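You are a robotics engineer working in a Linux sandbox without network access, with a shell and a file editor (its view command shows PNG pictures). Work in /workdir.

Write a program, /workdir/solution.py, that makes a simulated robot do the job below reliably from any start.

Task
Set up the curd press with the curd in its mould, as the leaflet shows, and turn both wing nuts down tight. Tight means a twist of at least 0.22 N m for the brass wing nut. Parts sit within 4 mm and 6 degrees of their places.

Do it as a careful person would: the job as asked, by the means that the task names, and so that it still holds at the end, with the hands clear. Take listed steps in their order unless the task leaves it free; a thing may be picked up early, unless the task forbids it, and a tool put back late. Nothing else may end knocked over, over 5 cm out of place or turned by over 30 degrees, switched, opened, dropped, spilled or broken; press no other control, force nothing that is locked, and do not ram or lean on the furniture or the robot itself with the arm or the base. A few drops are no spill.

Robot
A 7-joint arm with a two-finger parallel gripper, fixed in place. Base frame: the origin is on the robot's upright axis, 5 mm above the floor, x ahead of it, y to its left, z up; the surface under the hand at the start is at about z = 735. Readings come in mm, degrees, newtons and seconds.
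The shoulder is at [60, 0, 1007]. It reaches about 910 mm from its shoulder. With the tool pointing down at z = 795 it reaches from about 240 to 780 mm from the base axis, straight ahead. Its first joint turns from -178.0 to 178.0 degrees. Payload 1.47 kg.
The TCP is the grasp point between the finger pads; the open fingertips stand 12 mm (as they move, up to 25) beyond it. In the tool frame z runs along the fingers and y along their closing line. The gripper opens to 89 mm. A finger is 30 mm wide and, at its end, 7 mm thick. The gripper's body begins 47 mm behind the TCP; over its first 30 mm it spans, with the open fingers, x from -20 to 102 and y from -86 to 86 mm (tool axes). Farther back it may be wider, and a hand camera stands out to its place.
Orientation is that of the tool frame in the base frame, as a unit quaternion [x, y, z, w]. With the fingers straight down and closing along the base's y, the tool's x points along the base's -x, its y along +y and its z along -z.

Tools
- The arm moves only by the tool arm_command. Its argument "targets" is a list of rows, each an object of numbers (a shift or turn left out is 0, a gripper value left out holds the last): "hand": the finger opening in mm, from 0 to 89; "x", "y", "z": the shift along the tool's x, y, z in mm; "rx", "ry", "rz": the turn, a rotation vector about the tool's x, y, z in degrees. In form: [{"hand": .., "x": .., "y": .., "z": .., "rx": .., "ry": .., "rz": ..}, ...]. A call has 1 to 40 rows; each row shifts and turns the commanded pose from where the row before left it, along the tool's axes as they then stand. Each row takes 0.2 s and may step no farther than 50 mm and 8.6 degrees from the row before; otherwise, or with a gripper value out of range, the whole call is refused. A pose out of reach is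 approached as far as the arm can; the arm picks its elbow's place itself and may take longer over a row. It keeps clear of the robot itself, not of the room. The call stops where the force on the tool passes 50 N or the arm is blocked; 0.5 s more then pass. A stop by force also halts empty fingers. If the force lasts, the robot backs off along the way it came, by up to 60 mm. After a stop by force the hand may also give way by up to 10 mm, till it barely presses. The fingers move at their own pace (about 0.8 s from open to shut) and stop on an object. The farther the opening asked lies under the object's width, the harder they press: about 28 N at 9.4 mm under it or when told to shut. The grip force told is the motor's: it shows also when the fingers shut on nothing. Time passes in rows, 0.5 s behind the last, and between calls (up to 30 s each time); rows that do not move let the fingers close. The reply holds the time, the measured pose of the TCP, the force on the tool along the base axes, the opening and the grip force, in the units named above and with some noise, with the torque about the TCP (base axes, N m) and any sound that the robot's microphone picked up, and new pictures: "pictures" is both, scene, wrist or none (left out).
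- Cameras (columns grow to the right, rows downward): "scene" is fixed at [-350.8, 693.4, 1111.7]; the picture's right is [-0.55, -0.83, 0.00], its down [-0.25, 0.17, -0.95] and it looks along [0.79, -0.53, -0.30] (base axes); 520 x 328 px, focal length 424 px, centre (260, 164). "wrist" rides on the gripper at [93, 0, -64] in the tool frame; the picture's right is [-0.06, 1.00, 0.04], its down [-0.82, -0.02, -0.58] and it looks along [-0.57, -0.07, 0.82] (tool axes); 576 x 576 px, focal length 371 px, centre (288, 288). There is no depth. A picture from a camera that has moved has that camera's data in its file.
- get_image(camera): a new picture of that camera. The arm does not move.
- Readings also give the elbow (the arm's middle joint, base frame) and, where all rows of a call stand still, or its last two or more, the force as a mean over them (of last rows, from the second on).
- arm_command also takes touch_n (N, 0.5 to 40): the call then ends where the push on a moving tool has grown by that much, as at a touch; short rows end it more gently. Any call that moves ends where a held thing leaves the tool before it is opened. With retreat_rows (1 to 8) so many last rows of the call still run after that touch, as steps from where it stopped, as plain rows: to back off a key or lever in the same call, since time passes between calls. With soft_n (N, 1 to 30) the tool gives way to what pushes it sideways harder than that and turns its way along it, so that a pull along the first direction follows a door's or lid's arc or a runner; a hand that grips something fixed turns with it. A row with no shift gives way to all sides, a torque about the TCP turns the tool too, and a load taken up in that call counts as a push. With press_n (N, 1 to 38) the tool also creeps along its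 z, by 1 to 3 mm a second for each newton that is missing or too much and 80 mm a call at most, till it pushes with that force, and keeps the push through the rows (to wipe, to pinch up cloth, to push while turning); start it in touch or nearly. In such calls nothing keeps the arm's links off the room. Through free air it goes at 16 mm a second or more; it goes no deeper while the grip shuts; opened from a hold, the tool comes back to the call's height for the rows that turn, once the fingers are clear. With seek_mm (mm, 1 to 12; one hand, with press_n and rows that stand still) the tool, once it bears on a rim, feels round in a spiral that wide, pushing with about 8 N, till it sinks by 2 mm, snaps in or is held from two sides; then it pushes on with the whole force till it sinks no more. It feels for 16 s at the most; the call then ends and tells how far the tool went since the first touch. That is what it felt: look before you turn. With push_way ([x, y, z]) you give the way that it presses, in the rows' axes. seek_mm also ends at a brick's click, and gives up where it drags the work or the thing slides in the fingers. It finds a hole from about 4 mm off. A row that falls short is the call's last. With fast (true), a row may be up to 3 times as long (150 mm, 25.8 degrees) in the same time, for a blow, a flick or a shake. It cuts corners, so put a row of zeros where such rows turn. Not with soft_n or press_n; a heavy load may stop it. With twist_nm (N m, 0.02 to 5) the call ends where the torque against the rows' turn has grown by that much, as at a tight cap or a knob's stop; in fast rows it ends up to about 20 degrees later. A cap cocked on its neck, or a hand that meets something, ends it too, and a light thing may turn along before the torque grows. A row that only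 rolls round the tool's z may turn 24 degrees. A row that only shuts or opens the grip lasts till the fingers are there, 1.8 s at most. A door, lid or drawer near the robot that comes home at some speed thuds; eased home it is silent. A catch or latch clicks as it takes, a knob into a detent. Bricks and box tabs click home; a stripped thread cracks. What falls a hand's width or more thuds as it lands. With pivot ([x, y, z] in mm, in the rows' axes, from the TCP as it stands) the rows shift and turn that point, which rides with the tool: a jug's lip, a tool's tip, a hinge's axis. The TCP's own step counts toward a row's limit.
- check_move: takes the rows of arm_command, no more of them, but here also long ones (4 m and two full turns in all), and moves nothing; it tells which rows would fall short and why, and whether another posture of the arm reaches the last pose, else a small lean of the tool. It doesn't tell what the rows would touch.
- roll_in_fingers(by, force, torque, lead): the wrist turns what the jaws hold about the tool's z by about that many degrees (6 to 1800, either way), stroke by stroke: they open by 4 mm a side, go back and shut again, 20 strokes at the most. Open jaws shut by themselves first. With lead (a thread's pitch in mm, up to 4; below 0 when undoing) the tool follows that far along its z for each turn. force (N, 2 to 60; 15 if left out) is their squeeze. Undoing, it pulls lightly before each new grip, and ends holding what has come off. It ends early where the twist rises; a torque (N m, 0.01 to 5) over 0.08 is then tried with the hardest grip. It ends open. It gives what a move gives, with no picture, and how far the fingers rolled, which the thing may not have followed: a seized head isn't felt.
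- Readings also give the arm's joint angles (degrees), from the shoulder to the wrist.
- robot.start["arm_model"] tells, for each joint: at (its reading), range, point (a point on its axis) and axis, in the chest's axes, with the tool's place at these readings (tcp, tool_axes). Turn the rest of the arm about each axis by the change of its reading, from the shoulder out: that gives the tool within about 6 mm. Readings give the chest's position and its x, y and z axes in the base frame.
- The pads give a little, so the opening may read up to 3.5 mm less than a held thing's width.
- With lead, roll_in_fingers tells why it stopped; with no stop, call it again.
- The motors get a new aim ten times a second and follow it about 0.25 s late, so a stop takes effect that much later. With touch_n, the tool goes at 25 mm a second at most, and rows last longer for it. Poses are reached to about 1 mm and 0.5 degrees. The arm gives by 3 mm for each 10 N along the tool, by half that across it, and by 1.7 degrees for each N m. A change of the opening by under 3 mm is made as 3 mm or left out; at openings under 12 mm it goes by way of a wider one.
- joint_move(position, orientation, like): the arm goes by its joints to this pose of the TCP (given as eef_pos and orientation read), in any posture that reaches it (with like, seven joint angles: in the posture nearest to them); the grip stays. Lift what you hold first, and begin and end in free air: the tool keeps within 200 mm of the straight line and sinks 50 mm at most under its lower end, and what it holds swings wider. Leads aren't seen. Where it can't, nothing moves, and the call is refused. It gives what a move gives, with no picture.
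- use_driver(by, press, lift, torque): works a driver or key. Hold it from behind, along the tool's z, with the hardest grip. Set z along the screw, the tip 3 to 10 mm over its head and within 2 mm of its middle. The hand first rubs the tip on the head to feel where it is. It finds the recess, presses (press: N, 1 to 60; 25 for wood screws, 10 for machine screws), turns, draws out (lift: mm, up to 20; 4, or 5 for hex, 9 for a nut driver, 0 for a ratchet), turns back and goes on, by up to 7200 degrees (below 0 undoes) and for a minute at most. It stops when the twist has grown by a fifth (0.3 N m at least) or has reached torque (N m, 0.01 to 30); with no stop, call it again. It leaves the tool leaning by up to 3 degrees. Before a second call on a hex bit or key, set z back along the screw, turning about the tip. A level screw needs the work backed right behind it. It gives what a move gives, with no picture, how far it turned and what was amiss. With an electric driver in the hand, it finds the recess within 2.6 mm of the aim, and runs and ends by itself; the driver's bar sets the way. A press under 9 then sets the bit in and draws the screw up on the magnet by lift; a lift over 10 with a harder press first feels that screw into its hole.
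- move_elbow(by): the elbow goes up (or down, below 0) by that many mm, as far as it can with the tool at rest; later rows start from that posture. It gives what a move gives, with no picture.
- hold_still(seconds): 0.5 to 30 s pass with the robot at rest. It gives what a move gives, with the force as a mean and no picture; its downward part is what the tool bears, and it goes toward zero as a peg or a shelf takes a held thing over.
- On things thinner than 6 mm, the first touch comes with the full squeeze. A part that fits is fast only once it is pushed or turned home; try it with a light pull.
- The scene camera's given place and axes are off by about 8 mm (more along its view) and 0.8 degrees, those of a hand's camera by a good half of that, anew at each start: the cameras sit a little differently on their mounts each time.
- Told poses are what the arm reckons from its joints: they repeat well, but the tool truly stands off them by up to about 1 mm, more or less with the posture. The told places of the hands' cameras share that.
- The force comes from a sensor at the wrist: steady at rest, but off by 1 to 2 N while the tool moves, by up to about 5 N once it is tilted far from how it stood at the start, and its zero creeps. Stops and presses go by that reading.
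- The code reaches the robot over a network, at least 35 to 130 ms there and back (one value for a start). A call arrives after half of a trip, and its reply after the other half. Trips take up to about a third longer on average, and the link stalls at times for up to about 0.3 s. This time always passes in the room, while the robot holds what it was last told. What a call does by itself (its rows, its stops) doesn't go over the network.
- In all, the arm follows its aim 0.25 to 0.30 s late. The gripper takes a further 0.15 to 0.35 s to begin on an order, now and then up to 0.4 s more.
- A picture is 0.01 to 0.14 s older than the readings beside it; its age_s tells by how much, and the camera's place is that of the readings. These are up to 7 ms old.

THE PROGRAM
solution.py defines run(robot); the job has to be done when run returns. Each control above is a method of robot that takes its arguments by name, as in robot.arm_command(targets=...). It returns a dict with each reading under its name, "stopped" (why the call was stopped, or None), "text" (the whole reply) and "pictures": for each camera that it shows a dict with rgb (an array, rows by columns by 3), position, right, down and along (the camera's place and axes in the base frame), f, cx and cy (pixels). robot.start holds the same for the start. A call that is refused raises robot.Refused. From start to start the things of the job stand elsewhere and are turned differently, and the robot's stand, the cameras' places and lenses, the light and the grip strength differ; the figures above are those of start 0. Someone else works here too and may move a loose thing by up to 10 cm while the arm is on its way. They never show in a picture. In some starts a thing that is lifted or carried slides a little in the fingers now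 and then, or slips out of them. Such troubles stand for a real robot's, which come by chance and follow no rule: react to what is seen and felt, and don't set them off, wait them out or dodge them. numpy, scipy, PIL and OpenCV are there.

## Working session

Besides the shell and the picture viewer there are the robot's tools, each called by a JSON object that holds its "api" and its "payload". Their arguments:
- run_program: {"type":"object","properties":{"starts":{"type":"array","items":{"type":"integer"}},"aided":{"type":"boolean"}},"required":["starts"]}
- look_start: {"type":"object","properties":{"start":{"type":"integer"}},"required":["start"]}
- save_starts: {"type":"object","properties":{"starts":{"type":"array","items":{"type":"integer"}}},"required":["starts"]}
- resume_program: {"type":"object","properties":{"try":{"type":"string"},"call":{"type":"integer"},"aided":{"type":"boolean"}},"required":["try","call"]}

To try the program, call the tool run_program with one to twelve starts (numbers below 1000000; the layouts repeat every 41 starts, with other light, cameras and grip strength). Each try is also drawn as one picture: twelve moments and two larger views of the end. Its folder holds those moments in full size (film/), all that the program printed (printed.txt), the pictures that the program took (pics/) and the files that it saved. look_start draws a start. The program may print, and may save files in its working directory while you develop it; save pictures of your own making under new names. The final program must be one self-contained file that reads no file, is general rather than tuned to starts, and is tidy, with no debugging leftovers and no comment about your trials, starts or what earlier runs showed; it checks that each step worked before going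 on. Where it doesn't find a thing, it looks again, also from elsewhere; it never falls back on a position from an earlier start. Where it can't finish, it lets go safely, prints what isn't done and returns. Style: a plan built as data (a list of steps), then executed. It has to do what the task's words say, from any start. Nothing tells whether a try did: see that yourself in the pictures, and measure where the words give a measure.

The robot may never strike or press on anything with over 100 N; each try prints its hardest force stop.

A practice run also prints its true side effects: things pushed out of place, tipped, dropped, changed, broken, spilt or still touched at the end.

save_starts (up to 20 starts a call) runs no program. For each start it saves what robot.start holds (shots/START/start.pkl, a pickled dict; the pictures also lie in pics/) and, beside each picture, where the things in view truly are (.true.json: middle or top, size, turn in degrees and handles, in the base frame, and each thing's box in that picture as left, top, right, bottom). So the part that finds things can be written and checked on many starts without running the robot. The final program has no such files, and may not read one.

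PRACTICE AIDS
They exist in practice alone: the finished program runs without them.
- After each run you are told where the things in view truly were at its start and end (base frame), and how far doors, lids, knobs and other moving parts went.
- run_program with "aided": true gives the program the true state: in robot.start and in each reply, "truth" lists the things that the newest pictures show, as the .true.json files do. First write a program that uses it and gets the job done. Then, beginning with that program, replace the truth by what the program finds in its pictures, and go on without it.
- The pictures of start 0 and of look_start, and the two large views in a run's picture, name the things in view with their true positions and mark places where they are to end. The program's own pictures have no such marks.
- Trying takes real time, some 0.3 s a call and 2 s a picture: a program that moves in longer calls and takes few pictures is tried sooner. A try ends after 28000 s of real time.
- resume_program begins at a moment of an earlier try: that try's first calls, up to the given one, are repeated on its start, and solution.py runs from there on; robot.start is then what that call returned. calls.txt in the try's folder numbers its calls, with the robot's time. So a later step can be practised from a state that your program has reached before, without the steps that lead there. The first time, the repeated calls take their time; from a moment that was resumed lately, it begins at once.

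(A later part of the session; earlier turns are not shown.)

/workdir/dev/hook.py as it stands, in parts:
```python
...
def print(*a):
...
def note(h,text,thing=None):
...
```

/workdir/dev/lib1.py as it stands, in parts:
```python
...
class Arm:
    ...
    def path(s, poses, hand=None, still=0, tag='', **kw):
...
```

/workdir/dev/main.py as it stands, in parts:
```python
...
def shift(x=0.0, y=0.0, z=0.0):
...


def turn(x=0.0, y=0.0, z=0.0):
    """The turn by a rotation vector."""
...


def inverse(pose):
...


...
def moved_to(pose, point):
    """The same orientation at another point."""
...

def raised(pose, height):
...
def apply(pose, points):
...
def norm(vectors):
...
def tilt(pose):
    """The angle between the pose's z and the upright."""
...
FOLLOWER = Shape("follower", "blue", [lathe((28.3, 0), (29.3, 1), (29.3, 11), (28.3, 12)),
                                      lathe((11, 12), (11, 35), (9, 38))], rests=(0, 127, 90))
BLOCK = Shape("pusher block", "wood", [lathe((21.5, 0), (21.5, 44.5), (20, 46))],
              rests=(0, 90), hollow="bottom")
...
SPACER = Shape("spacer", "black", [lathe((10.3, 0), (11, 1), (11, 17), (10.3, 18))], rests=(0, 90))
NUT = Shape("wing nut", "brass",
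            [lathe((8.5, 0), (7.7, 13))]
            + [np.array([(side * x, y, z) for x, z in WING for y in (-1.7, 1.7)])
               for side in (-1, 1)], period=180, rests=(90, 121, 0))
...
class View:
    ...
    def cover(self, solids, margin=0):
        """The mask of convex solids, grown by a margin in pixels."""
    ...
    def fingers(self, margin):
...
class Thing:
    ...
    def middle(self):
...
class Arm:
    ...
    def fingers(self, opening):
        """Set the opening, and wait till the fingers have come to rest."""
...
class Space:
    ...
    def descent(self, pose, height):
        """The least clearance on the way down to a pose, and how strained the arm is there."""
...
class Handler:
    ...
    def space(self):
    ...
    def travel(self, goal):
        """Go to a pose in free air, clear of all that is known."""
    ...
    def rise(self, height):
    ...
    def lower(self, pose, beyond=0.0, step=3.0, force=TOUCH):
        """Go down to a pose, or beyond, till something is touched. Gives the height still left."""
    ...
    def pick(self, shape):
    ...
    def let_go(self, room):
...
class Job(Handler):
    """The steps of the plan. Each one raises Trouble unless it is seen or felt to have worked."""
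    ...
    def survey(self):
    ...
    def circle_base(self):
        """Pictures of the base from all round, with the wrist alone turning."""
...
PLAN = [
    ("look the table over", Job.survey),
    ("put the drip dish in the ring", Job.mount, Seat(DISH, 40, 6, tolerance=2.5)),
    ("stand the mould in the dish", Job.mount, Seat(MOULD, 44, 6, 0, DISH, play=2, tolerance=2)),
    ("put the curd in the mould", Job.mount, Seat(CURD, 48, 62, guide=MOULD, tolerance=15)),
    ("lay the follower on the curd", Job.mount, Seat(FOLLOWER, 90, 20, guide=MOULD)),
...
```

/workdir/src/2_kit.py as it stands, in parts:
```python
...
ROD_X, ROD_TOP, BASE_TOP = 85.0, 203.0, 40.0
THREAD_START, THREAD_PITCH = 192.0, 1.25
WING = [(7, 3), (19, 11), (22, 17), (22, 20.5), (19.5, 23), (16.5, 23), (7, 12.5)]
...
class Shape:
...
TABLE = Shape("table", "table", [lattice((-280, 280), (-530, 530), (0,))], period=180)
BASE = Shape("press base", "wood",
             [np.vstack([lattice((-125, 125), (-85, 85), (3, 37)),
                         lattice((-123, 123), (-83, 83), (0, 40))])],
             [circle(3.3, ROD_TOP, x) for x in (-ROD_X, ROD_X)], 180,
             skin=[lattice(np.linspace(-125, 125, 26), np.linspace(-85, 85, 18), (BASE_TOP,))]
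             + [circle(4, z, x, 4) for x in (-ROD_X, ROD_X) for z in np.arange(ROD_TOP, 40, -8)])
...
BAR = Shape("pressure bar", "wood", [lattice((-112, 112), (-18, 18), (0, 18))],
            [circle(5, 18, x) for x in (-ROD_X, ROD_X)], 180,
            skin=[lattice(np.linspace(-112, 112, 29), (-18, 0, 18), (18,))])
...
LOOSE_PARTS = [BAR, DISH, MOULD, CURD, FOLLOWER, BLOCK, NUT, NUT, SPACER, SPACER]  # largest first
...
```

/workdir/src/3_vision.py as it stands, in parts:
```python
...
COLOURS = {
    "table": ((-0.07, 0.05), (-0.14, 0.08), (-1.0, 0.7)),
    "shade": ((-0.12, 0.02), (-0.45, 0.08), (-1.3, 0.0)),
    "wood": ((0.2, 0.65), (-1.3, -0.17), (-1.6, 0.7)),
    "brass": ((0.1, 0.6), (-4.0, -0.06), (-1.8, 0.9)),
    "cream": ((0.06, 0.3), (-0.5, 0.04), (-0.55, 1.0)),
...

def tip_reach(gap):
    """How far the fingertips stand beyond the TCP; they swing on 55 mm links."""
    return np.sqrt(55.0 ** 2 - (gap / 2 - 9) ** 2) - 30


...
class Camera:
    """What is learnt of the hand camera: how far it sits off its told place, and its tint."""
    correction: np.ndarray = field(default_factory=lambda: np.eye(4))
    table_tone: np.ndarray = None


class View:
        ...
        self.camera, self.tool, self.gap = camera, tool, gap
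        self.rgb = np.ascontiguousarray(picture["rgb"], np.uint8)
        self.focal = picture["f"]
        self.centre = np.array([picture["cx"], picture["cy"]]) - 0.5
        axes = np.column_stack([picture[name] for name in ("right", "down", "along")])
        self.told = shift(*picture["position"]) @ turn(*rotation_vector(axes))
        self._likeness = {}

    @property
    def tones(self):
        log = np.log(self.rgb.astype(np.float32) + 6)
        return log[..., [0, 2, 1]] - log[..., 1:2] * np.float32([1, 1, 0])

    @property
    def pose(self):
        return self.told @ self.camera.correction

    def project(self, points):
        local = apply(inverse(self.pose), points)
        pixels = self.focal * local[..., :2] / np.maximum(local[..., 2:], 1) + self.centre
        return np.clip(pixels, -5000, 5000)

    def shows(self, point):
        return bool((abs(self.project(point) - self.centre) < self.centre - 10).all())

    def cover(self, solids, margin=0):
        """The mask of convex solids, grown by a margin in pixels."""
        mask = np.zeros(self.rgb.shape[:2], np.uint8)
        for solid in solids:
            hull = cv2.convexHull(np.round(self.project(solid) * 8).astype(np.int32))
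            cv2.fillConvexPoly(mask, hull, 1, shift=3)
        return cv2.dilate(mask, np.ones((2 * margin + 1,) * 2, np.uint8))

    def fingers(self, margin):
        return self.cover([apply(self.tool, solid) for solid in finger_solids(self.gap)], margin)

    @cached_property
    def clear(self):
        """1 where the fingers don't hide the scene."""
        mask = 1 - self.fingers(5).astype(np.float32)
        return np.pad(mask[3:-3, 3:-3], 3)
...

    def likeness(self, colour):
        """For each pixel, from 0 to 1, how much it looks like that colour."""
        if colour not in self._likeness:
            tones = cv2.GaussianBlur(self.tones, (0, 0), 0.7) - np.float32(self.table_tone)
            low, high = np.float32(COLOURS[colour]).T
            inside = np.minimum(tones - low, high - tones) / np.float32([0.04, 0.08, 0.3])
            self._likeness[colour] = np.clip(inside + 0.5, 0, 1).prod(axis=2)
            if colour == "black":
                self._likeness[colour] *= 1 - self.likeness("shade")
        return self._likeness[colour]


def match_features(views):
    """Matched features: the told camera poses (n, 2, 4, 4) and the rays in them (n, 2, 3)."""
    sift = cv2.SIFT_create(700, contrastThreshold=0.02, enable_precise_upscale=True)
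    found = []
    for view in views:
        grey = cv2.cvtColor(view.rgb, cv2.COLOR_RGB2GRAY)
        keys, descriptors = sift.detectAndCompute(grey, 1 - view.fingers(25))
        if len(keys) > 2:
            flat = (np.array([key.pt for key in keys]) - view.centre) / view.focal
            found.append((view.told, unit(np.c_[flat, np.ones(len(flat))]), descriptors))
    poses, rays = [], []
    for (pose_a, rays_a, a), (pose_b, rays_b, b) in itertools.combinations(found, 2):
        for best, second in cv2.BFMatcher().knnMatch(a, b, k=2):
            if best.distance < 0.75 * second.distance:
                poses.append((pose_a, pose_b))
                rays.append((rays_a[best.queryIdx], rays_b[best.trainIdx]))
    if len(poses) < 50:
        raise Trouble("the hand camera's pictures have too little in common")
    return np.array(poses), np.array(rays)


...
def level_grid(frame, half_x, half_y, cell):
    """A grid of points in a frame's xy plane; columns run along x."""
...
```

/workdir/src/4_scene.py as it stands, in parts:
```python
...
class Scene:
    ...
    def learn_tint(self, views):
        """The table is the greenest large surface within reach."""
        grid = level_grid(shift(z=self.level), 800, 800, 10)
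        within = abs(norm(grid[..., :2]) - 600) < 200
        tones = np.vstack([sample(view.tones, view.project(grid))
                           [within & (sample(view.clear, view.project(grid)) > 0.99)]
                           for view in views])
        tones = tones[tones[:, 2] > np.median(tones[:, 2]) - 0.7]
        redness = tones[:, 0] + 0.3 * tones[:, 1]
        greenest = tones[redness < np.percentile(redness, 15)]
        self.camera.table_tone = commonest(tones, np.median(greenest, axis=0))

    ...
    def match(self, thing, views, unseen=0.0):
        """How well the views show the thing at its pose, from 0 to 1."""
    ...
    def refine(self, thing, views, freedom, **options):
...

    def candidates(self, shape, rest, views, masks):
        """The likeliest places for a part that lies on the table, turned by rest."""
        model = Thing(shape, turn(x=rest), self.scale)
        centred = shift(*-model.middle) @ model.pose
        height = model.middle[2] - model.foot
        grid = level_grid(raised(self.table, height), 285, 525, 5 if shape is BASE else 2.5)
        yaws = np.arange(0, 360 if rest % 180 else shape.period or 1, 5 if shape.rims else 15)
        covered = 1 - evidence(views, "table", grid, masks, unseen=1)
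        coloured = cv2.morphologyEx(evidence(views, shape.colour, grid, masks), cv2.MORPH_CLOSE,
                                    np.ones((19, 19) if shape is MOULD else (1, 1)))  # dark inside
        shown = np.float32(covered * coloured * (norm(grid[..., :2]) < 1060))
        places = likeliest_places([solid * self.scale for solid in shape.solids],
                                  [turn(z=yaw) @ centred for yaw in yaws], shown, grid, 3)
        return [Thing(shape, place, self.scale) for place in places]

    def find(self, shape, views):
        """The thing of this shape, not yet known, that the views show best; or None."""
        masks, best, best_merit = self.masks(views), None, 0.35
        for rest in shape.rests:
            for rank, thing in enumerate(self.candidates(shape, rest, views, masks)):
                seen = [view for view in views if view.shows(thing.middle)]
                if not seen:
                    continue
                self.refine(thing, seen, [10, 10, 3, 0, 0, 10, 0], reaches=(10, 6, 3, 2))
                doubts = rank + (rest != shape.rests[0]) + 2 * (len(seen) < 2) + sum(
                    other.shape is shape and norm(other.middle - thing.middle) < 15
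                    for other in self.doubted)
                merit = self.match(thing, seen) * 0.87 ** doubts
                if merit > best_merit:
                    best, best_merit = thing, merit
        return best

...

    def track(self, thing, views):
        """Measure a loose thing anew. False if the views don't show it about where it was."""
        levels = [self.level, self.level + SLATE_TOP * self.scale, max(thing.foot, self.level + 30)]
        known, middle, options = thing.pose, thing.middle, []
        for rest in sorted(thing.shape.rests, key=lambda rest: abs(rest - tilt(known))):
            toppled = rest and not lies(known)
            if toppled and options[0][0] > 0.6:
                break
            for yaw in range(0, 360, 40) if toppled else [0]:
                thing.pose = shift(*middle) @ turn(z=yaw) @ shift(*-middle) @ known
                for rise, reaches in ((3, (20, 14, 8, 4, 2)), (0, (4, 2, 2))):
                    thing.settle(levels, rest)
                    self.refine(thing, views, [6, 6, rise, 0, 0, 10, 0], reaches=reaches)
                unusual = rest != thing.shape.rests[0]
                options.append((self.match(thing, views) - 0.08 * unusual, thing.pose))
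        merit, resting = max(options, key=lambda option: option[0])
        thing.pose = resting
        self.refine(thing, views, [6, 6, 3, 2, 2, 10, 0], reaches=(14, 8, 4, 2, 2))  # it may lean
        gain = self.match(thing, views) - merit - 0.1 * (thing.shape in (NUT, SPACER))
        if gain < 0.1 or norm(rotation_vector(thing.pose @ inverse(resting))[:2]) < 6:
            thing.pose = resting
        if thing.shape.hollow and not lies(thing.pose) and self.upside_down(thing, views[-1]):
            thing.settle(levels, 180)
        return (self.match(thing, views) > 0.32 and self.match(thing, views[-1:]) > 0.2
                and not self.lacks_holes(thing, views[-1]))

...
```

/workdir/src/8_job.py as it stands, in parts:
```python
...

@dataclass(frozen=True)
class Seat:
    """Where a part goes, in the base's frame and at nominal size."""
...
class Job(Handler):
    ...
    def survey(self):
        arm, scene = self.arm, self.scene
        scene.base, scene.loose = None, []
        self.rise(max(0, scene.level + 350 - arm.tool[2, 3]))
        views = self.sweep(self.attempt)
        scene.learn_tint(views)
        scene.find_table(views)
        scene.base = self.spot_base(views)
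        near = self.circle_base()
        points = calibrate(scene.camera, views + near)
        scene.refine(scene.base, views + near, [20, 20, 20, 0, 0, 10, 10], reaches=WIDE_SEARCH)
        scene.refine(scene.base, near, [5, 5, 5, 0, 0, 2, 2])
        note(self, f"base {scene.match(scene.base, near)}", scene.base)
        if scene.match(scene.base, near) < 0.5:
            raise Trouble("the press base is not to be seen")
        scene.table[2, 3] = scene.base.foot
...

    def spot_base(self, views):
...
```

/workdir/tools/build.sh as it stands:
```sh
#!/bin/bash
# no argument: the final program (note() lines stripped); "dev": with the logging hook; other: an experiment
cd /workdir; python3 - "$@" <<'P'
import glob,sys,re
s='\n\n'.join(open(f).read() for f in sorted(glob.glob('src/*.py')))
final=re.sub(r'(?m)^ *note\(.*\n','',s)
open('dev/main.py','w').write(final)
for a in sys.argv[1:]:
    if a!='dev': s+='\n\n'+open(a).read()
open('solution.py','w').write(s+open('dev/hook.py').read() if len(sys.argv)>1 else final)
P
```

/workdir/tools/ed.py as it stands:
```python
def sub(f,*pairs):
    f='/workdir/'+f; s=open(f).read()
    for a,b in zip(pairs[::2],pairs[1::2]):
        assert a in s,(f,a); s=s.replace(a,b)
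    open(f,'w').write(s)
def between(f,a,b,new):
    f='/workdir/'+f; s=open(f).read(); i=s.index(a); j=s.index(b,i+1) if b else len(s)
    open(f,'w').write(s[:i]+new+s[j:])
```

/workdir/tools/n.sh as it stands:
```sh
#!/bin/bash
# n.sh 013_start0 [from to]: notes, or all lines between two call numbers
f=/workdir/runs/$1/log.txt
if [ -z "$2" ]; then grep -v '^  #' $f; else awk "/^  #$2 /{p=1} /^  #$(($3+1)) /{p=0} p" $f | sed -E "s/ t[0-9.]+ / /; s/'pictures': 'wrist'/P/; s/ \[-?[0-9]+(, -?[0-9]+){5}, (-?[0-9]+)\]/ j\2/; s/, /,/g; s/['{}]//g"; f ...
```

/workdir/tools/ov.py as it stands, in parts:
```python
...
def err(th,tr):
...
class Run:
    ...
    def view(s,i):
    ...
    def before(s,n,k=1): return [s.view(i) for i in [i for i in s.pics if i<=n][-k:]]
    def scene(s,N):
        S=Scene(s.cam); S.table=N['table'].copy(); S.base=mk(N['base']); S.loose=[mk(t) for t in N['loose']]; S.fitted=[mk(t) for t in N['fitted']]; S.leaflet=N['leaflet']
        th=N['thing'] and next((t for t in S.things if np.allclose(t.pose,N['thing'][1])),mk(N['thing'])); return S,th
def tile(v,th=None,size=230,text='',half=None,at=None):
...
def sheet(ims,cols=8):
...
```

```bash
cd /workdir; tools/n.sh 031_start127 103 128 | cut -c1-150 | grep -v ' j \[41.*gap 88\| P $' ; echo; tools/n.sh 031_start125 461 466 | cut -c1-150; tools/n.sh 031_start125 | sed -n '/second spacer/,$p' | grep doubt; cat > /tmp/v.py <<'EOF'
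import sys; sys.path.insert(0,'/workdir/tools')
from ov import *
ims=[]
for name,n in (('031_start127',128),('031_start125',479)):
    R=Run(name); N=[N for N in R.notes if N['n']<=n][-1]; S,th=R.scene(N)
    vs=R.before(n,8 if n==128 else 6)
    for v in (vs[0:6:2]+vs[-2:] if n==128 else vs[:5]): ims.append(tile(v,None,350,half=170,at=apply(S.base.pose,(0,0,60))))
sheet(ims,5)
EOF
python3 /tmp/v.py
```

```text
 #103 j [87.1,635.0,889.6] F [-0.4,-0.5,0.0] Tz 0.0 gap 84.5 0.2 j12 
 #104 a [87.2,635.1,805.5] F [-0.2,-0.6,-0.1] Tz 0.0 gap 84.5 0.2 j13 touch_n: 4.0 
 #106 a [88.1,635.7,804.9] F [-0.12,-0.5,-0.1] Tz 0.0 gap 64.7 27.9 j13 
N#106 gripped held 
 #107 a [88.0,635.0,889.1] F [-0.3,-0.8,-1.0] Tz -0.01 gap 64.7 28.0 j13 
 #108 j [87.6,635.2,1029.6] F [-0.4,-0.9,-0.3] Tz 0.0 gap 64.7 28.2 j13 
 #109 j [413.9,359.5,1027.2] F [0.0,-0.4,-0.5] Tz 0.01 gap 52.5 0.1 j-3 the held thing left the tool heard: thud
stand the mould in the dish: the mould slipped out of the fingers
 #110 a [413.9,360.3,1027.5] F [-0.19,-0.63,-0.51] Tz 0.0 gap 52.5 0.0 j-3 
 #111 a [413.9,360.3,1027.4] F [-0.21,-0.62,-0.49] Tz 0.0 gap 88.4 0.1 j-3 
N#123 base press base [414. 356.1 757.9] foot -0.9 
 #124 a [413.7,356.2,1039.4] F [-0.19,-0.16,-0.23] Tz 0.0 gap 88.4 0.1 j-150 
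 #125 j [448.6,347.2,1016.1] F [-0.1,-0.2,-0.3] Tz -0.01 gap 88.4 0.0 j56 
 #127 j [379.1,365.5,1016.1] F [-0.1,-0.4,-0.4] Tz -0.01 gap 88.4 0.1 j-115 
N#128 fitted off 2.9 match 0.0 mould [414.4 357.6 808.2] foot 36.9 
stand the mould in the dish: the mould isnt seen on its seat

 #461 a [726.0,-201.4,778.2] F [-0.78,-1.41,0.02] Tz -0.02 gap 37.6 0.1 j-144 P 
 #462 a [726.0,-201.4,778.3] F [-0.78,-1.43,0.05] Tz -0.02 gap 23.5 27.3 j-144 
N#462 gripped held 
 #463 a [726.6,-202.3,864.3] F [-0.8,-1.1,-0.1] Tz -0.02 gap 23.5 26.8 j-144 
 #464 j [668.7,-184.6,1038.3] F [-1.4,-1.7,-0.5] Tz -0.02 gap 23.5 26.6 j-144 
 #465 j [597.0,157.0,1049.8] F [-1.9,3.1,0.8] Tz -0.01 gap 11.5 0.1 j-53 the held thing left the tool heard: thud
put on the second spacer: the spacer slipped out of the fingers
 #466 a [600.4,147.9,1048.7] F [-0.75,-1.57,0.11] Tz -0.02 gap 11.5 0.1 j-53 
N#505 doubt spacer [335.4 489.3 758.3] foot 0.0 
N#526 doubt spacer [777.6 544.9 761.] foot 2.7 
N#560 doubt spacer [334.8 489.7 758.3] foot 0.0 
N#603 doubt spacer [443.9 508.4 758.3] foot 0.0 
N#629 doubt spacer [268.1 262.9 758.3] foot 0.0 
N#658 doubt spacer [687.6 113.6 758.3] foot 0.0 
N#686 doubt spacer [391. 116.8 758.3] foot 0.0 
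```

View /workdir/pics/a.png

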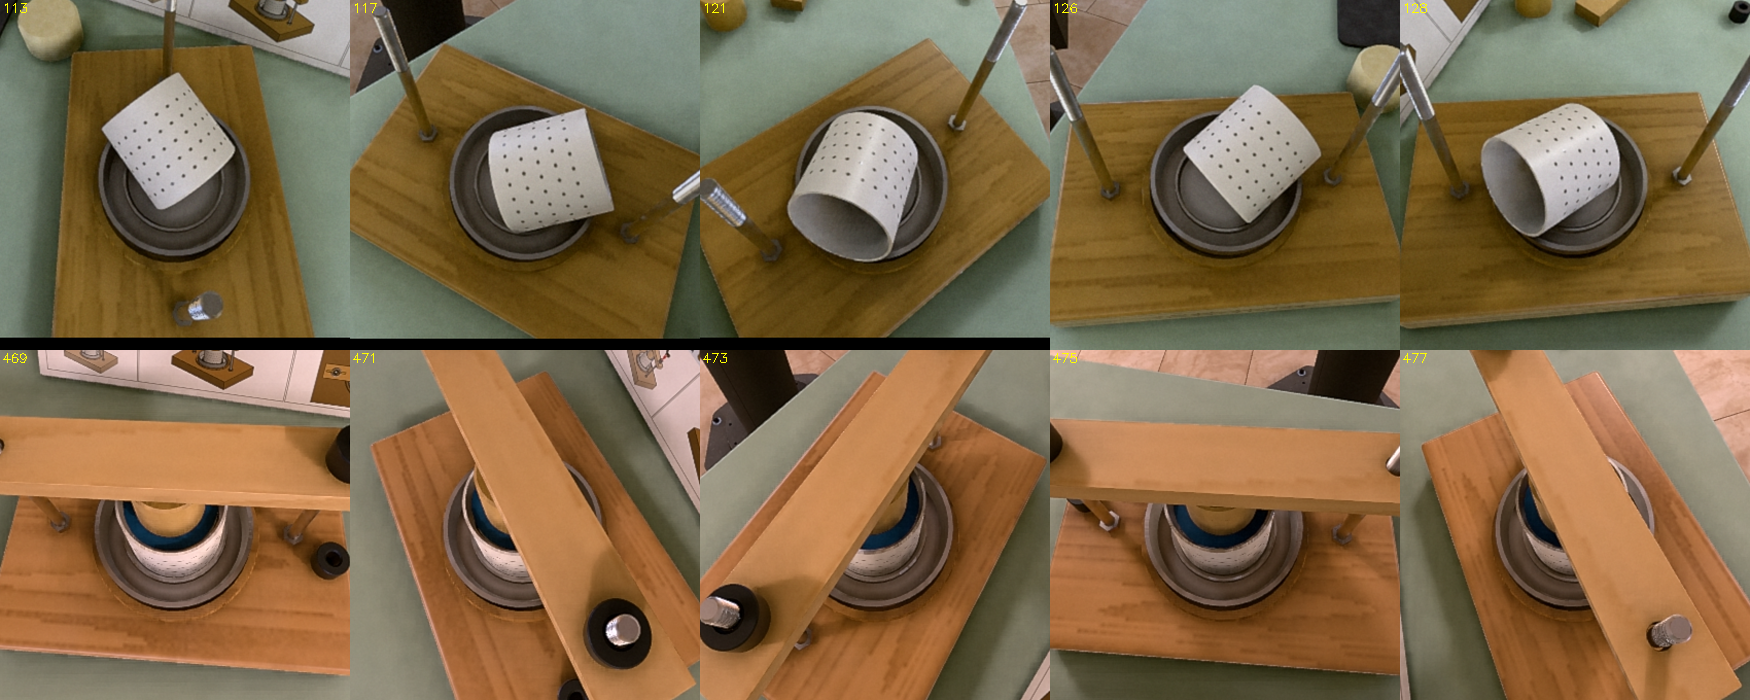

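```bash
cd /workdir && cp -r src bak/src_031; ls dev; cat > dev/x.py <<'EOF'
def run(robot):
    job = Job(robot); job.survey(); S = job.scene
    for step in PLAN[1:3]: step[1](job, *step[2:])
    for shape, x, y, h in ((NUT, 95, 50, 30), (NUT, -45, -68, 20), (BLOCK, -95, 52, 3), (SPACER, 70, -55, 25), (FOLLOWER, 8, 12, 130)):
        job.pick(shape)
        poses = []
        for yaw in range(0, 360, 20):
            p = turn(z=yaw) @ moved_to(job.arm.tool, 0); t = Thing(shape, p @ job.held.pose, S.scale)
            poses.append(shift(*apply(S.base.pose, np.array([x, y, 40 + h]) * S.scale) - (*t.middle[:2], t.foot)) @ p)
        sp = job.space(); p = max(poses, key=lambda p: sp.descent(p, 190)[0])
        job.travel(raised(p, max(190 - h, 20))); job.lower(p); job.let_go(15); job.rise(max(190 - h, 20))
        job.arm.fingers(89); job.circle_base(); note(job, "dropped " + shape.name)
EOF
tools/build.sh dev/x.py
```

```text
cal.pkl
e1.py
e10.py
e2.py
e3.py
e4.py
e5.py
e6.py
e7.py
e8.py
e9.py
hook.py
lib0.py
lib1.py
main.py
s1.py
x.py
x1.py
```

{"api": "run_program", "payload": {"starts": [0,4,7], "aided": true}}

```text
start 0: the program ran to its end; ended at 568 s after 252 calls; force stops 0; side effects: none; picture: runs/032_start0/film.png
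truly, at the start (base frame, mm): curd press base middle [465.0, 148.0, 836.0], turned -56.0 degrees; steel drip dish middle [274.0, 255.0, 746.0], turned -45.0 degrees; white mould middle [264.0, 520.0, 774.0], turned -77.0 degrees; round curd middle [199.0, 385.0, 756.0], turned 13.0 degrees; blue follower disc middle [147.0, 494.0, 754.0], turned -144.0 degrees; wooden pusher block middle [388.0, 22.0, 758.0], turned -149.0 degrees; pressure bar middle [580.0, -82.0, 744.0], turned 114.0 degrees; black spacer middle [613.0, -316.0, 744.0], turned 164.0 degrees; black spacer middle [539.0, -115.0, 744.0], turned 30.0 degrees; brass wing nut middle [715.0, -78.0, 743.0], turned 116.0 degrees; brass wing nut middle [562.0, -192.0, 743.0], turned -107.0 degrees; small slate board middle [304.0, 520.0, 738.0], turned -11.0 degrees; leaflet middle [663.0, 240.0, 862.0], turned -59.0 degrees
truly, at the end (base frame, mm): curd press base middle [465.0, 148.0, 836.0], turned -56.0 degrees; steel drip dish middle [464.0, 148.0, 786.0], turned 120.0 degrees; white mould middle [463.0, 148.0, 812.0], turned -174.0 degrees; round curd middle [199.0, 385.0, 756.0], turned 13.0 degrees; blue follower disc middle [463.0, 149.0, 802.0], turned 163.0 degrees; wooden pusher block middle [475.0, 40.0, 798.0], turned 71.0 degrees; pressure bar middle [580.0, -82.0, 744.0], turned 114.0 degrees; black spacer middle [613.0, -316.0, 744.0], turned 164.0 degrees; black spacer middle [471.0, 239.0, 784.0], turned -7.0 degrees; brass wing nut middle [580.0, 160.0, 743.0], turned 121.0 degrees; brass wing nut middle [374.0, 197.0, 786.0], turned -93.0 degrees; leaflet middle [663.0, 240.0, 862.0], turned -59.0 degrees
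truly, parts that move: pod machine lid turns from 0 (shut) to 95 (open) degrees: -0 at the start, -0 to -0 on the way, -0 at the end

start 4: the program ran to its end; ended at 226 s after 102 calls; force stops 0; side effects: none; picture: runs/032_start4/film.png
truly, at the start (base frame, mm): curd press base middle [413.0, 355.0, 836.0], turned 83.0 degrees; steel drip dish middle [228.0, 372.0, 749.0], turned -57.0 degrees; white mould middle [87.0, 636.0, 770.0], turned -32.0 degrees; round curd middle [328.0, 527.0, 758.0], turned 135.0 degrees; blue follower disc middle [72.0, 474.0, 757.0], turned -154.0 degrees; wooden pusher block middle [651.0, 348.0, 760.0], turned -41.0 degrees; pressure bar middle [685.0, 208.0, 747.0], turned -52.0 degrees; black spacer middle [595.0, 120.0, 747.0], turned 175.0 degrees; black spacer middle [666.0, 158.0, 747.0], turned -74.0 degrees; brass wing nut middle [747.0, 44.0, 746.0], turned -9.0 degrees; brass wing nut middle [515.0, 116.0, 746.0], turned -67.0 degrees; leaflet middle [604.0, 549.0, 875.0], turned -32.0 degrees
truly, at the end (base frame, mm): curd press base middle [413.0, 355.0, 836.0], turned 83.0 degrees; steel drip dish middle [413.0, 356.0, 788.0], turned -127.0 degrees; white mould middle [413.0, 355.0, 813.0], turned -83.0 degrees; wooden pusher block middle [651.0, 348.0, 760.0], turned -41.0 degrees; pressure bar middle [685.0, 208.0, 747.0], turned -52.0 degrees; black spacer middle [595.0, 120.0, 747.0], turned 175.0 degrees; black spacer middle [666.0, 158.0, 747.0], turned -74.0 degrees; brass wing nut middle [747.0, 44.0, 746.0], turned -9.0 degrees; brass wing nut middle [501.0, 108.0, 745.0], turned -61.0 degrees; leaflet middle [604.0, 549.0, 875.0], turned -32.0 degrees

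start 7: the program ran to its end; ended at 525 s after 228 calls; force stops 0; side effects: none; picture: runs/032_start7/film.png
truly, at the start (base frame, mm): curd press base middle [543.0, 254.0, 839.0], turned 21.0 degrees; steel drip dish middle [394.0, 423.0, 750.0], turned 60.0 degrees; white mould middle [207.0, 503.0, 771.0], turned 102.0 degrees; round curd middle [279.0, 588.0, 760.0], turned -49.0 degrees; blue follower disc middle [133.0, 636.0, 758.0], turned -131.0 degrees; wooden pusher block middle [649.0, -42.0, 762.0], turned 39.0 degrees; pressure bar middle [800.0, 135.0, 748.0], turned 1.0 degrees; black spacer middle [600.0, 130.0, 748.0], turned 54.0 degrees; black spacer middle [695.0, 64.0, 748.0], turned 42.0 degrees; brass wing nut middle [793.0, -50.0, 747.0], turned 44.0 degrees; brass wing nut middle [646.0, 85.0, 747.0], turned -134.0 degrees; small slate board middle [279.0, 691.0, 742.0], turned -65.0 degrees
truly, at the end (base frame, mm): curd press base middle [543.0, 254.0, 839.0], turned 21.0 degrees; steel drip dish middle [542.0, 254.0, 789.0], turned -77.0 degrees; white mould middle [542.0, 253.0, 815.0], turned 89.0 degrees; round curd middle [279.0, 588.0, 760.0], turned -49.0 degrees; blue follower disc middle [543.0, 253.0, 805.0], turned -114.0 degrees; wooden pusher block middle [439.0, 271.0, 801.0], turned -38.0 degrees; pressure bar middle [800.0, 135.0, 748.0], turned 1.0 degrees; black spacer middle [600.0, 130.0, 748.0], turned 54.0 degrees; black spacer middle [626.0, 229.0, 787.0], turned 94.0 degrees; brass wing nut middle [524.0, 168.0, 790.0], turned 168.0 degrees; brass wing nut middle [616.0, 330.0, 790.0], turned -135.0 degrees; leaflet middle [665.0, 545.0, 861.0], turned -47.0 degrees
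truly, parts that move: baking counter top first drawer slides from 0 (shut) to 435 (open) mm: 0 at the start, 0 to 0 on the way, 0 at the end; baking counter second first drawer slides from 0 (shut) to 435 (open) mm: 0 at the start, 0 to 0 on the way, 0 at the end
```

```bash
cd /workdir && tools/build.sh dev; grep -hE 'dropped|CRASH' runs/032*/log.txt | tr '\n' ' '; cat > /tmp/v.py <<'EOF'
import sys; sys.path.insert(0,'/workdir/tools')
from ov import *
ims=[]
for name in ('032_start0','032_start4','032_start7'):
    R=Run(name); N=[N for N in R.notes if 'dropped' in N['text']][-1]; S,th=R.scene(N)
    for v in R.before(N['n'],6)[::2]: ims.append(tile(v,None,480,half=185,at=apply(S.base.pose,(0,0,50))))
sheet(ims,3)
EOF
python3 /tmp/v.py
```

```text
N#126 dropped wing nut  N#163 dropped wing nut  N#193 dropped pusher block  N#223 dropped spacer  N#252 dropped follower  CRASH Traceback (most recent call last): | try: _run(_Rec(robot)) | job.pick(shape) | self.rise(HOVER) | self.insist(lambda: self.arm.move(goal, 15)) | self.check_hold() | raise Trouble(f"the {shape.name} slipped out of the fingers") | <run_path>.Trouble: the wing nut slipped out of the fingers N#105 dropped wing nut  N#144 dropped wing nut  N#173 dropped pusher block  N#200 dropped spacer  N#227 dropped follower  Traceback (most recent call last):
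  File "/tmp/v.py", line 5, in <module>
    R=Run(name); N=[N for N in R.notes if 'dropped' in N['text']][-1]; S,th=R.scene(N)
                   ~~~~~~~~~~~~~~~~~~~~~~~~~~~~~~~~~~~~~~~~~~~~~~^^^^
IndexError: list index out of range
```

View /workdir/pics/a.png

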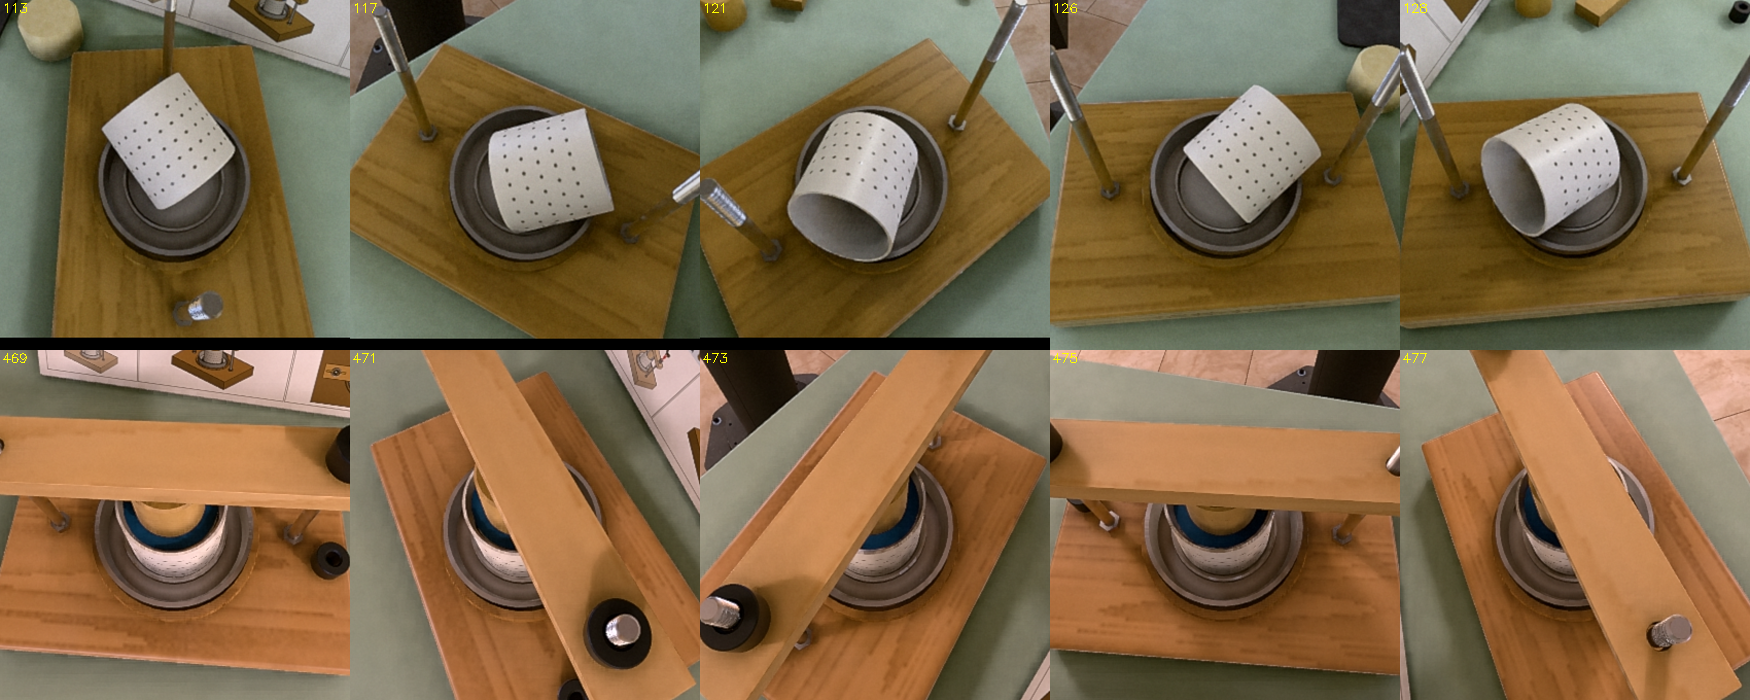

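```bash
cd /workdir && cat > /tmp/v.py <<'EOF'
import sys; sys.path.insert(0,'/workdir/tools')
from ov import *
ims=[]
for name in ('032_start0','032_start7'):
    R=Run(name); N=[N for N in R.notes if 'dropped' in N['text']][-1]; S,th=R.scene(N)
    for v in R.before(N['n'],6)[1::3]:
        at=apply(S.base.pose,(0,0,50)); ims.append(tile(v,None,400,half=185,at=at))
        t=cv2.GaussianBlur(v.tones,(0,0),1.0); b=np.median(t[v.cover(S.base.solids)*v.clear>0],axis=0); print(b-v.table_tone)
        for k,s in enumerate((.25,.9,.9)):
            w=R.view(v.n); w.rgb=np.uint8(np.clip(128+128*(t-b)[...,[k]*3]/s,0,255)); ims.append(tile(w,None,400,half=185,at=at))
sheet(ims,4)
EOF
python3 /tmp/v.py
```

```text
[ 0.4 -0.4 -0.5]
[ 0.3 -0.4 -0.6]
[ 0.3 -0.4 -0.5]
[ 0.3 -0.3 -0.6]
```

View /workdir/pics/a.png

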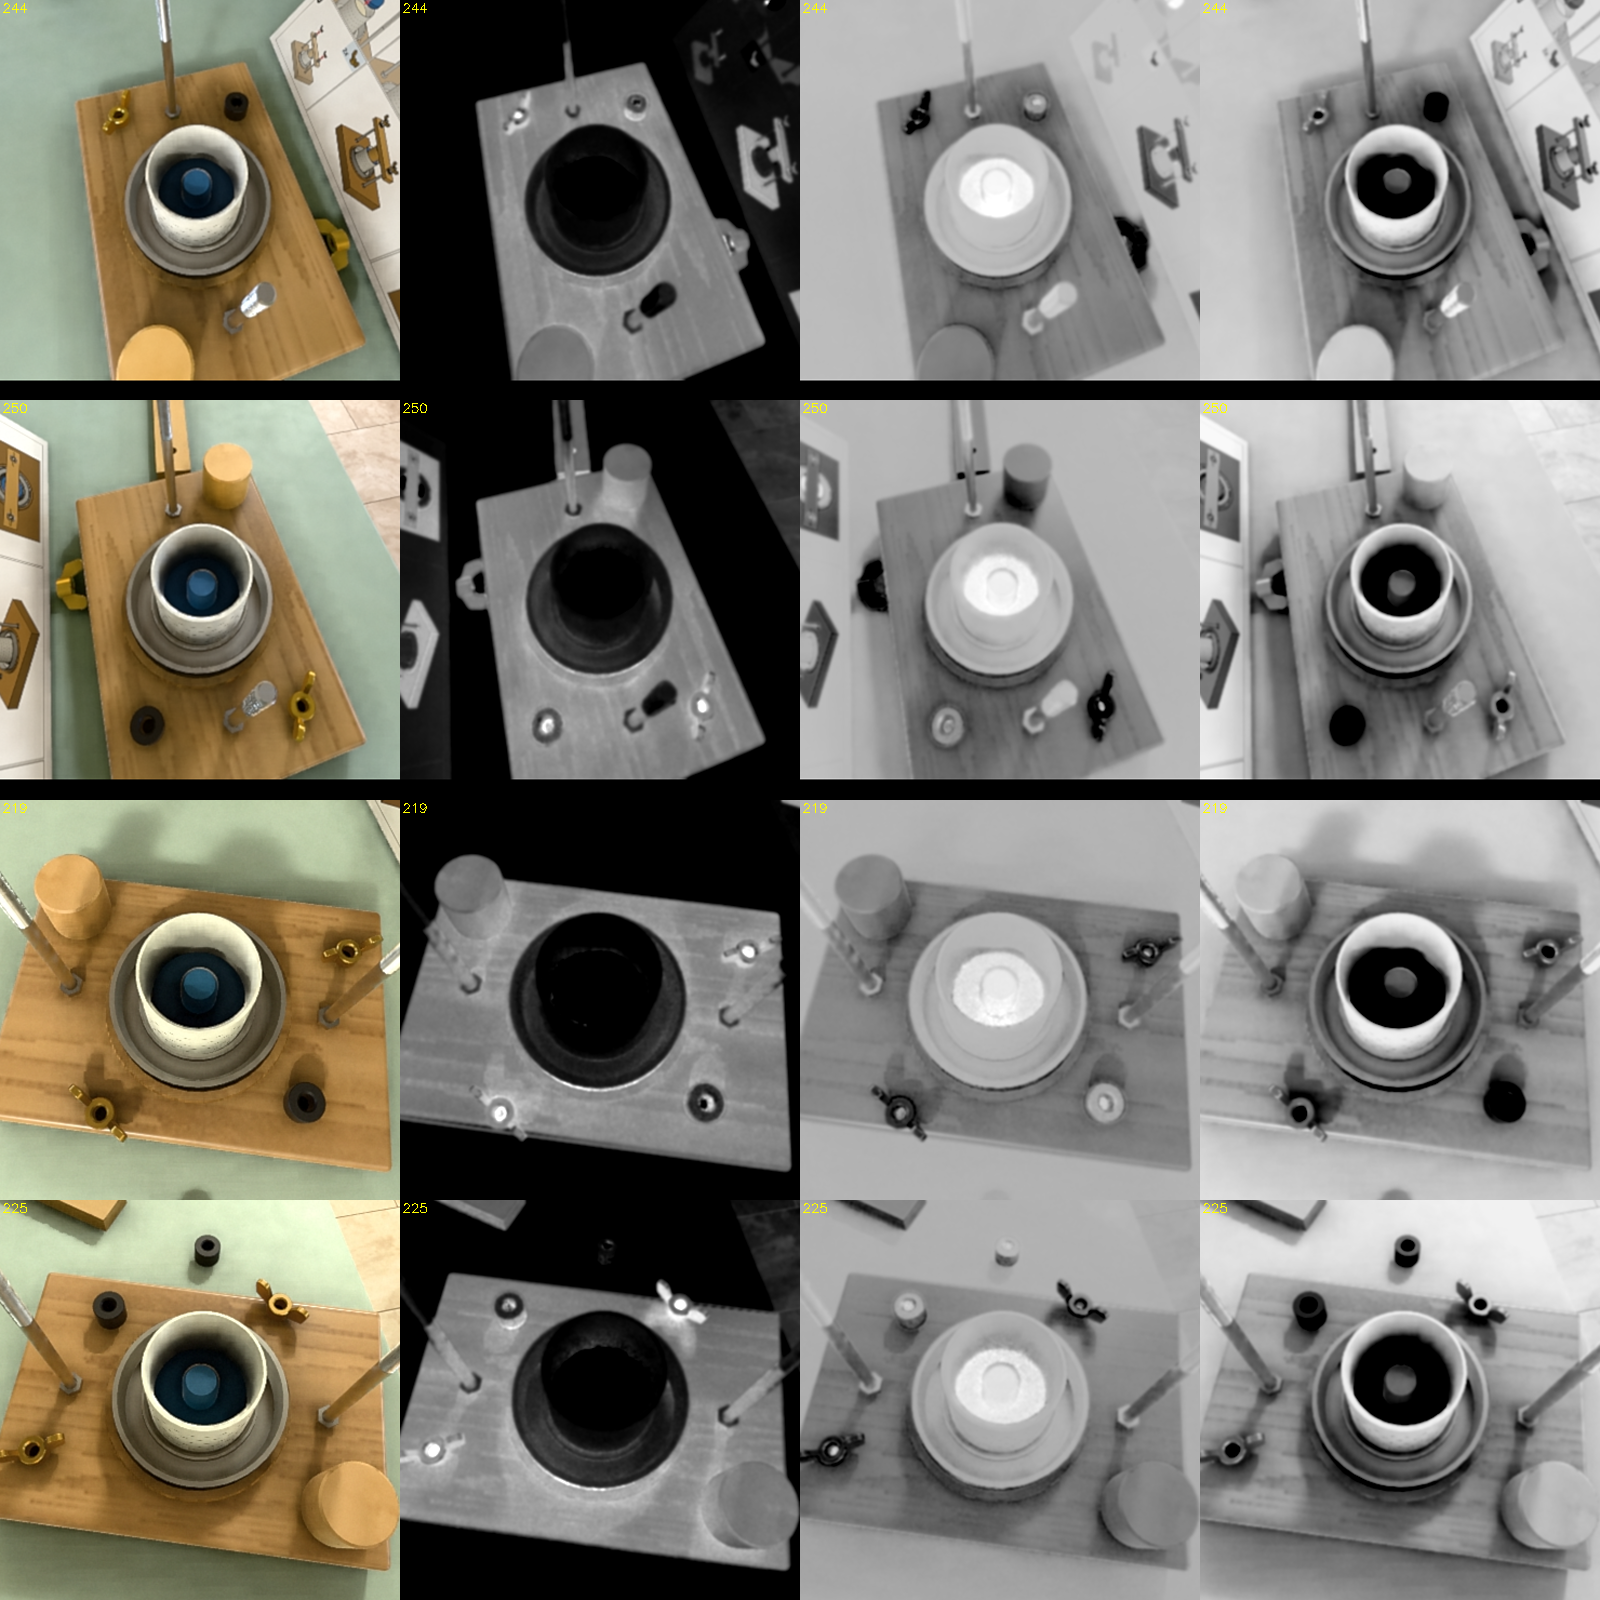

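```bash
cd /workdir && cat > /tmp/e9.py <<'EOF'
import sys; sys.path.insert(0,'/workdir/tools')
from ed import *
sub('src/2_kit.py','BASE = Shape("press base", "wood",','BASE = Shape("press base", "board",')
sub('src/3_vision.py','''    "wood": (''','''    "board": ((0.2, 0.65), (-1.3, -0.17), (-1.6, 0.7)),
    "wood": (''','''}


def tip_reach''','''}
GRAIN = ((-0.12, 0.2), (-0.25, 0.25), (-0.8, 0.2))  # how far a board varies from its usual tone


def tip_reach''','''@dataclass
class Camera:''','''def within(tones, ranges):
    """For each tone, from 0 to 1, how well it lies in the ranges."""
    low, high = np.float32(ranges).T
    inside = np.minimum(tones - low, high - tones) / np.float32([0.04, 0.08, 0.3])
    return np.clip(inside + 0.5, 0, 1).prod(axis=-1)


@dataclass
class Camera:''','''    table_tone: np.ndarray = None
''','''    table_tone: np.ndarray = None
    backdrop: object = None  # the press base, whose wood is not to be taken for a part
''')
between('src/3_vision.py','    def likeness(self','def match_features','''    @property
    def smooth_tones(self):
        return cv2.GaussianBlur(self.tones, (0, 0), 0.7) - np.float32(self.table_tone)

    @cached_property
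    def backdrop(self):
        """For each pixel, from 0 to 1, how surely it shows the bare wood of the press base."""
        tones, cover = self.smooth_tones, self.cover(self.camera.backdrop.solids, 1)
        wood = tones[cover * self.likeness("board") > 0.5]
        if not len(wood):
            return 0
        return cover * within(tones - np.float32(np.percentile(wood, 45, axis=0)), GRAIN)

    def likeness(self, colour):
        """For each pixel, from 0 to 1, how much it looks like that colour."""
        if colour not in self._likeness:
            self._likeness[colour] = within(self.smooth_tones, COLOURS[colour])
            if colour == "black":
                self._likeness[colour] *= 1 - self.likeness("shade")
            if colour in ("wood", "brass", "steel", "black"):
                self._likeness[colour] *= 1 - self.backdrop
        return self._likeness[colour]


''')
sub('src/4_scene.py','''        within = abs(norm(grid[..., :2]) - 600) < 200''','''        in_reach = abs(norm(grid[..., :2]) - 600) < 200''','[within & (sample','[in_reach & (sample')
sub('src/8_job.py','scene.base = self.spot_base(views)','scene.base = scene.camera.backdrop = self.spot_base(views)')
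between('src/4_scene.py','    def candidates(self','        yaws = np.arange','''    def candidates(self, shape, rest, views, masks, perch=0):
        """The likeliest places for a part turned by rest: on the table, or so high on the press."""
        model = Thing(shape, turn(x=rest), self.scale)
        centred = shift(*-model.middle) @ model.pose
        frame, *halves = (self.base.pose, 160, 120) if perch else (self.table, 285, 525)
        frame = raised(frame, perch * self.scale + model.middle[2] - model.foot)
        grid = level_grid(frame, *halves, 5 if shape is BASE else 2.5)
''')
between('src/4_scene.py','    def find(self','    def track(self','''    def on_table(self, shape, views):
        """Things of this shape that may lie on the table, each with how unusual it would be."""
        masks = self.masks(views)
        for rest in shape.rests:
            for rank, thing in enumerate(self.candidates(shape, rest, views, masks)):
                if seen := [view for view in views if view.shows(thing.middle)]:
                    self.refine(thing, seen, [10, 10, 3, 0, 0, 10, 0], reaches=(10, 6, 3, 2))
                    yield thing, rank + (rest != shape.rests[0])

    def on_press(self, shape, views):
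        """The same for things that may have fallen onto the press, where they can lie anyhow."""
        alike = [solid for thing in self.fitted if thing.shape in (shape, BLOCK, BAR)
                 for solid in thing.solids]
        masks = [view.clear * (1 - view.cover(alike, 3)) for view in views]
        for perch, rest in itertools.product(PERCHES, {*shape.rests, 45}):
            for thing in self.candidates(shape, rest, views, masks, perch)[:2]:
                for reaches in ((20, 14, 10), (8, 4, 2)):
                    self.refine(thing, views, [6, 6, 6, 10, 10, 10, 0], reaches=reaches)
                if all(norm(thing.middle - other.middle) > 12 for other in self.fitted):
                    yield thing, 0

    def find(self, shape, views, anywhere):
        """The thing of this shape, not yet known, that the views show best; or None."""
        best, best_merit = None, 0.35
        for source in (self.on_table, self.on_press):
            for thing, doubts in source(shape, views):
                seen = [view for view in views if view.shows(thing.middle)]
                doubts += 2 * (len(seen) < 2) + sum(
                    other.shape is shape and norm(other.middle - thing.middle) < 15
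                    for other in self.doubted)
                merit = self.match(thing, seen) * 0.87 ** doubts
                if merit > best_merit:
                    best, best_merit = thing, merit
            if best_merit > 0.8 or not anywhere:
                break
        return best

    def take_stock(self, views, anywhere=False):
        """Forget the loose parts that the views show to be gone, and find the missing ones."""
        for thing in list(self.loose):
            if self.match(thing, views, unseen=1) < 0.3:
                self.loose.remove(thing)
        known = [thing.shape for thing in self.things]
        for shape in LOOSE_PARTS:
            if shape in known:
                known.remove(shape)
            elif thing := self.find(shape, views, anywhere):
                self.loose.append(thing)

''')
sub('src/2_kit.py','THREAD_START, THREAD_PITCH','PERCHES = (40, 55, 80, 108)  # heights at which a fallen part may come to rest on the press\nTHREAD_START, THREAD_PITCH')
sub('tools/ov.py',"S.leaflet=N['leaflet']","S.leaflet=N['leaflet']; s.cam.backdrop=S.base")
EOF
python3 /tmp/e9.py; tools/build.sh dev; cat > tools/t10.py <<'EOF'
# t10.py: find parts that lie on the press, from recorded views: "run:call:views:shape" ...
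import sys; sys.path.insert(0,'/workdir/tools')
from ov import *
ims=[]
for a in sys.argv[1:]:
    name,n,k,sh=a.split(':'); R=Run(name); n=int(n); sh=eval(sh); S,_=R.scene([N for N in R.notes if N['n']<=n][-1]); vs=R.before(n,int(k))
    S.loose=[t for t in S.loose if t.foot<S.level+20]; t0=time.time()
    o=sorted([(S.match(t,[v for v in vs if v.shows(t.middle)]),t) for t,_ in S.on_press(sh,vs)],key=lambda o:-o[0]); dt=time.time()-t0
    f=lambda m,t:f"{m:.2f} {apply(inverse(S.base.pose),t.middle).astype(int)} t{tilt(t.pose):.0f}"
    if not o: print(a,'none'); continue
    b=o[0][1]; T=list({str(t['centre']):t for v in vs for t in v.truth or []}.values())
    print(a,'%.0fs'%dt,'|'.join(f(*x) for x in o[:3]),'err',err(b,T)[:3],'other',*[f(*x) for x in o if norm(x[1].middle-b.middle)>25][:1],'table %.2f'%max([S.match(t,vs)*.87**d for t,d in S.on_table(sh,vs)],default=0),flush=True)
    ims+=[tile(v,b,310) for v in sorted(vs,key=lambda v:-S.match(b,[v]))[:2]]
sheet(ims,6)
EOF
python3 tools/t10.py 031_start127:128:8:MOULD 031_start125:486:9:SPACER 032_start0:163:6:NUT 032_start0:193:6:BLOCK 032_start0:223:6:SPACER 032_start0:252:6:FOLLOWER 032_start7:105:6:NUT 032_start7:173:6:BLOCK 032_start7:200:6:SPACER
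```

```text
031_start127:128:8:MOULD 4s 0.96 [17  4 83] t108|0.95 [16  3 83] t72|0.40 [ 16  -5 101] t68 err [nan nan nan] other 0.14 [ 147 -105   48] t41 table 0.24
031_start125:486:9:SPACER 6s 0.97 [-115   19   53] t1|0.96 [-115   19   52] t1|0.96 [-114   18   53] t7 err [nan nan nan] other 0.36 [ -2  23 122] t59 table 0.47
032_start0:163:6:NUT 5s 0.67 [91 47 50] t3|0.66 [92 47 50] t5|0.64 [92 46 49] t9 err [ 0.   0.7 -2.3] other 0.33 [ 9 15 90] t93 table 0.72
032_start0:193:6:BLOCK 3s 0.63 [-95  52  63] t0|0.63 [-95  52  63] t0|0.62 [-92  51  65] t13 err [-0.3 -0.4 -0.5] other 0.41 [-164 -123   66] t34 table 0.10
032_start0:223:6:SPACER 4s 0.97 [ 70 -55  49] t2|0.97 [ 71 -55  49] t2|0.97 [ 70 -55  49] t2 err [ 0.1 -0.6 -1.3] other 0.44 [99 51 18] t86 table 0.45
032_start0:252:6:FOLLOWER 3s 0.15 [-18 -10  80] t110|0.14 [22 10 79] t78|0.13 [20 11 73] t76 err [ 21.1 -10.1   6.1] other 0.14 [22 10 79] t78 table 0.00
032_start7:105:6:NUT 5s 0.55 [96 44 50] t1|0.50 [179 121  26] t42|0.42 [93 49 48] t72 err [ 0.7  0.7 -1.8] other 0.50 [179 121  26] t42 table 0.52
032_start7:173:6:BLOCK 2s 0.57 [-89  53  63] t6|0.57 [-89  53  63] t6|0.57 [-89  53  63] t6 err [ 1.1  1.4 -1.5] other 0.55 [192 118  43] t16 table 0.06
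032_start7:200:6:SPACER 3s 0.79 [ 69 -52  50] t20|0.79 [ 69 -51  50] t22|0.78 [ 69 -51  50] t20 err [ 0.2  1.8 -1.6] other 0.50 [93 47 45] t100 table 0.34
```

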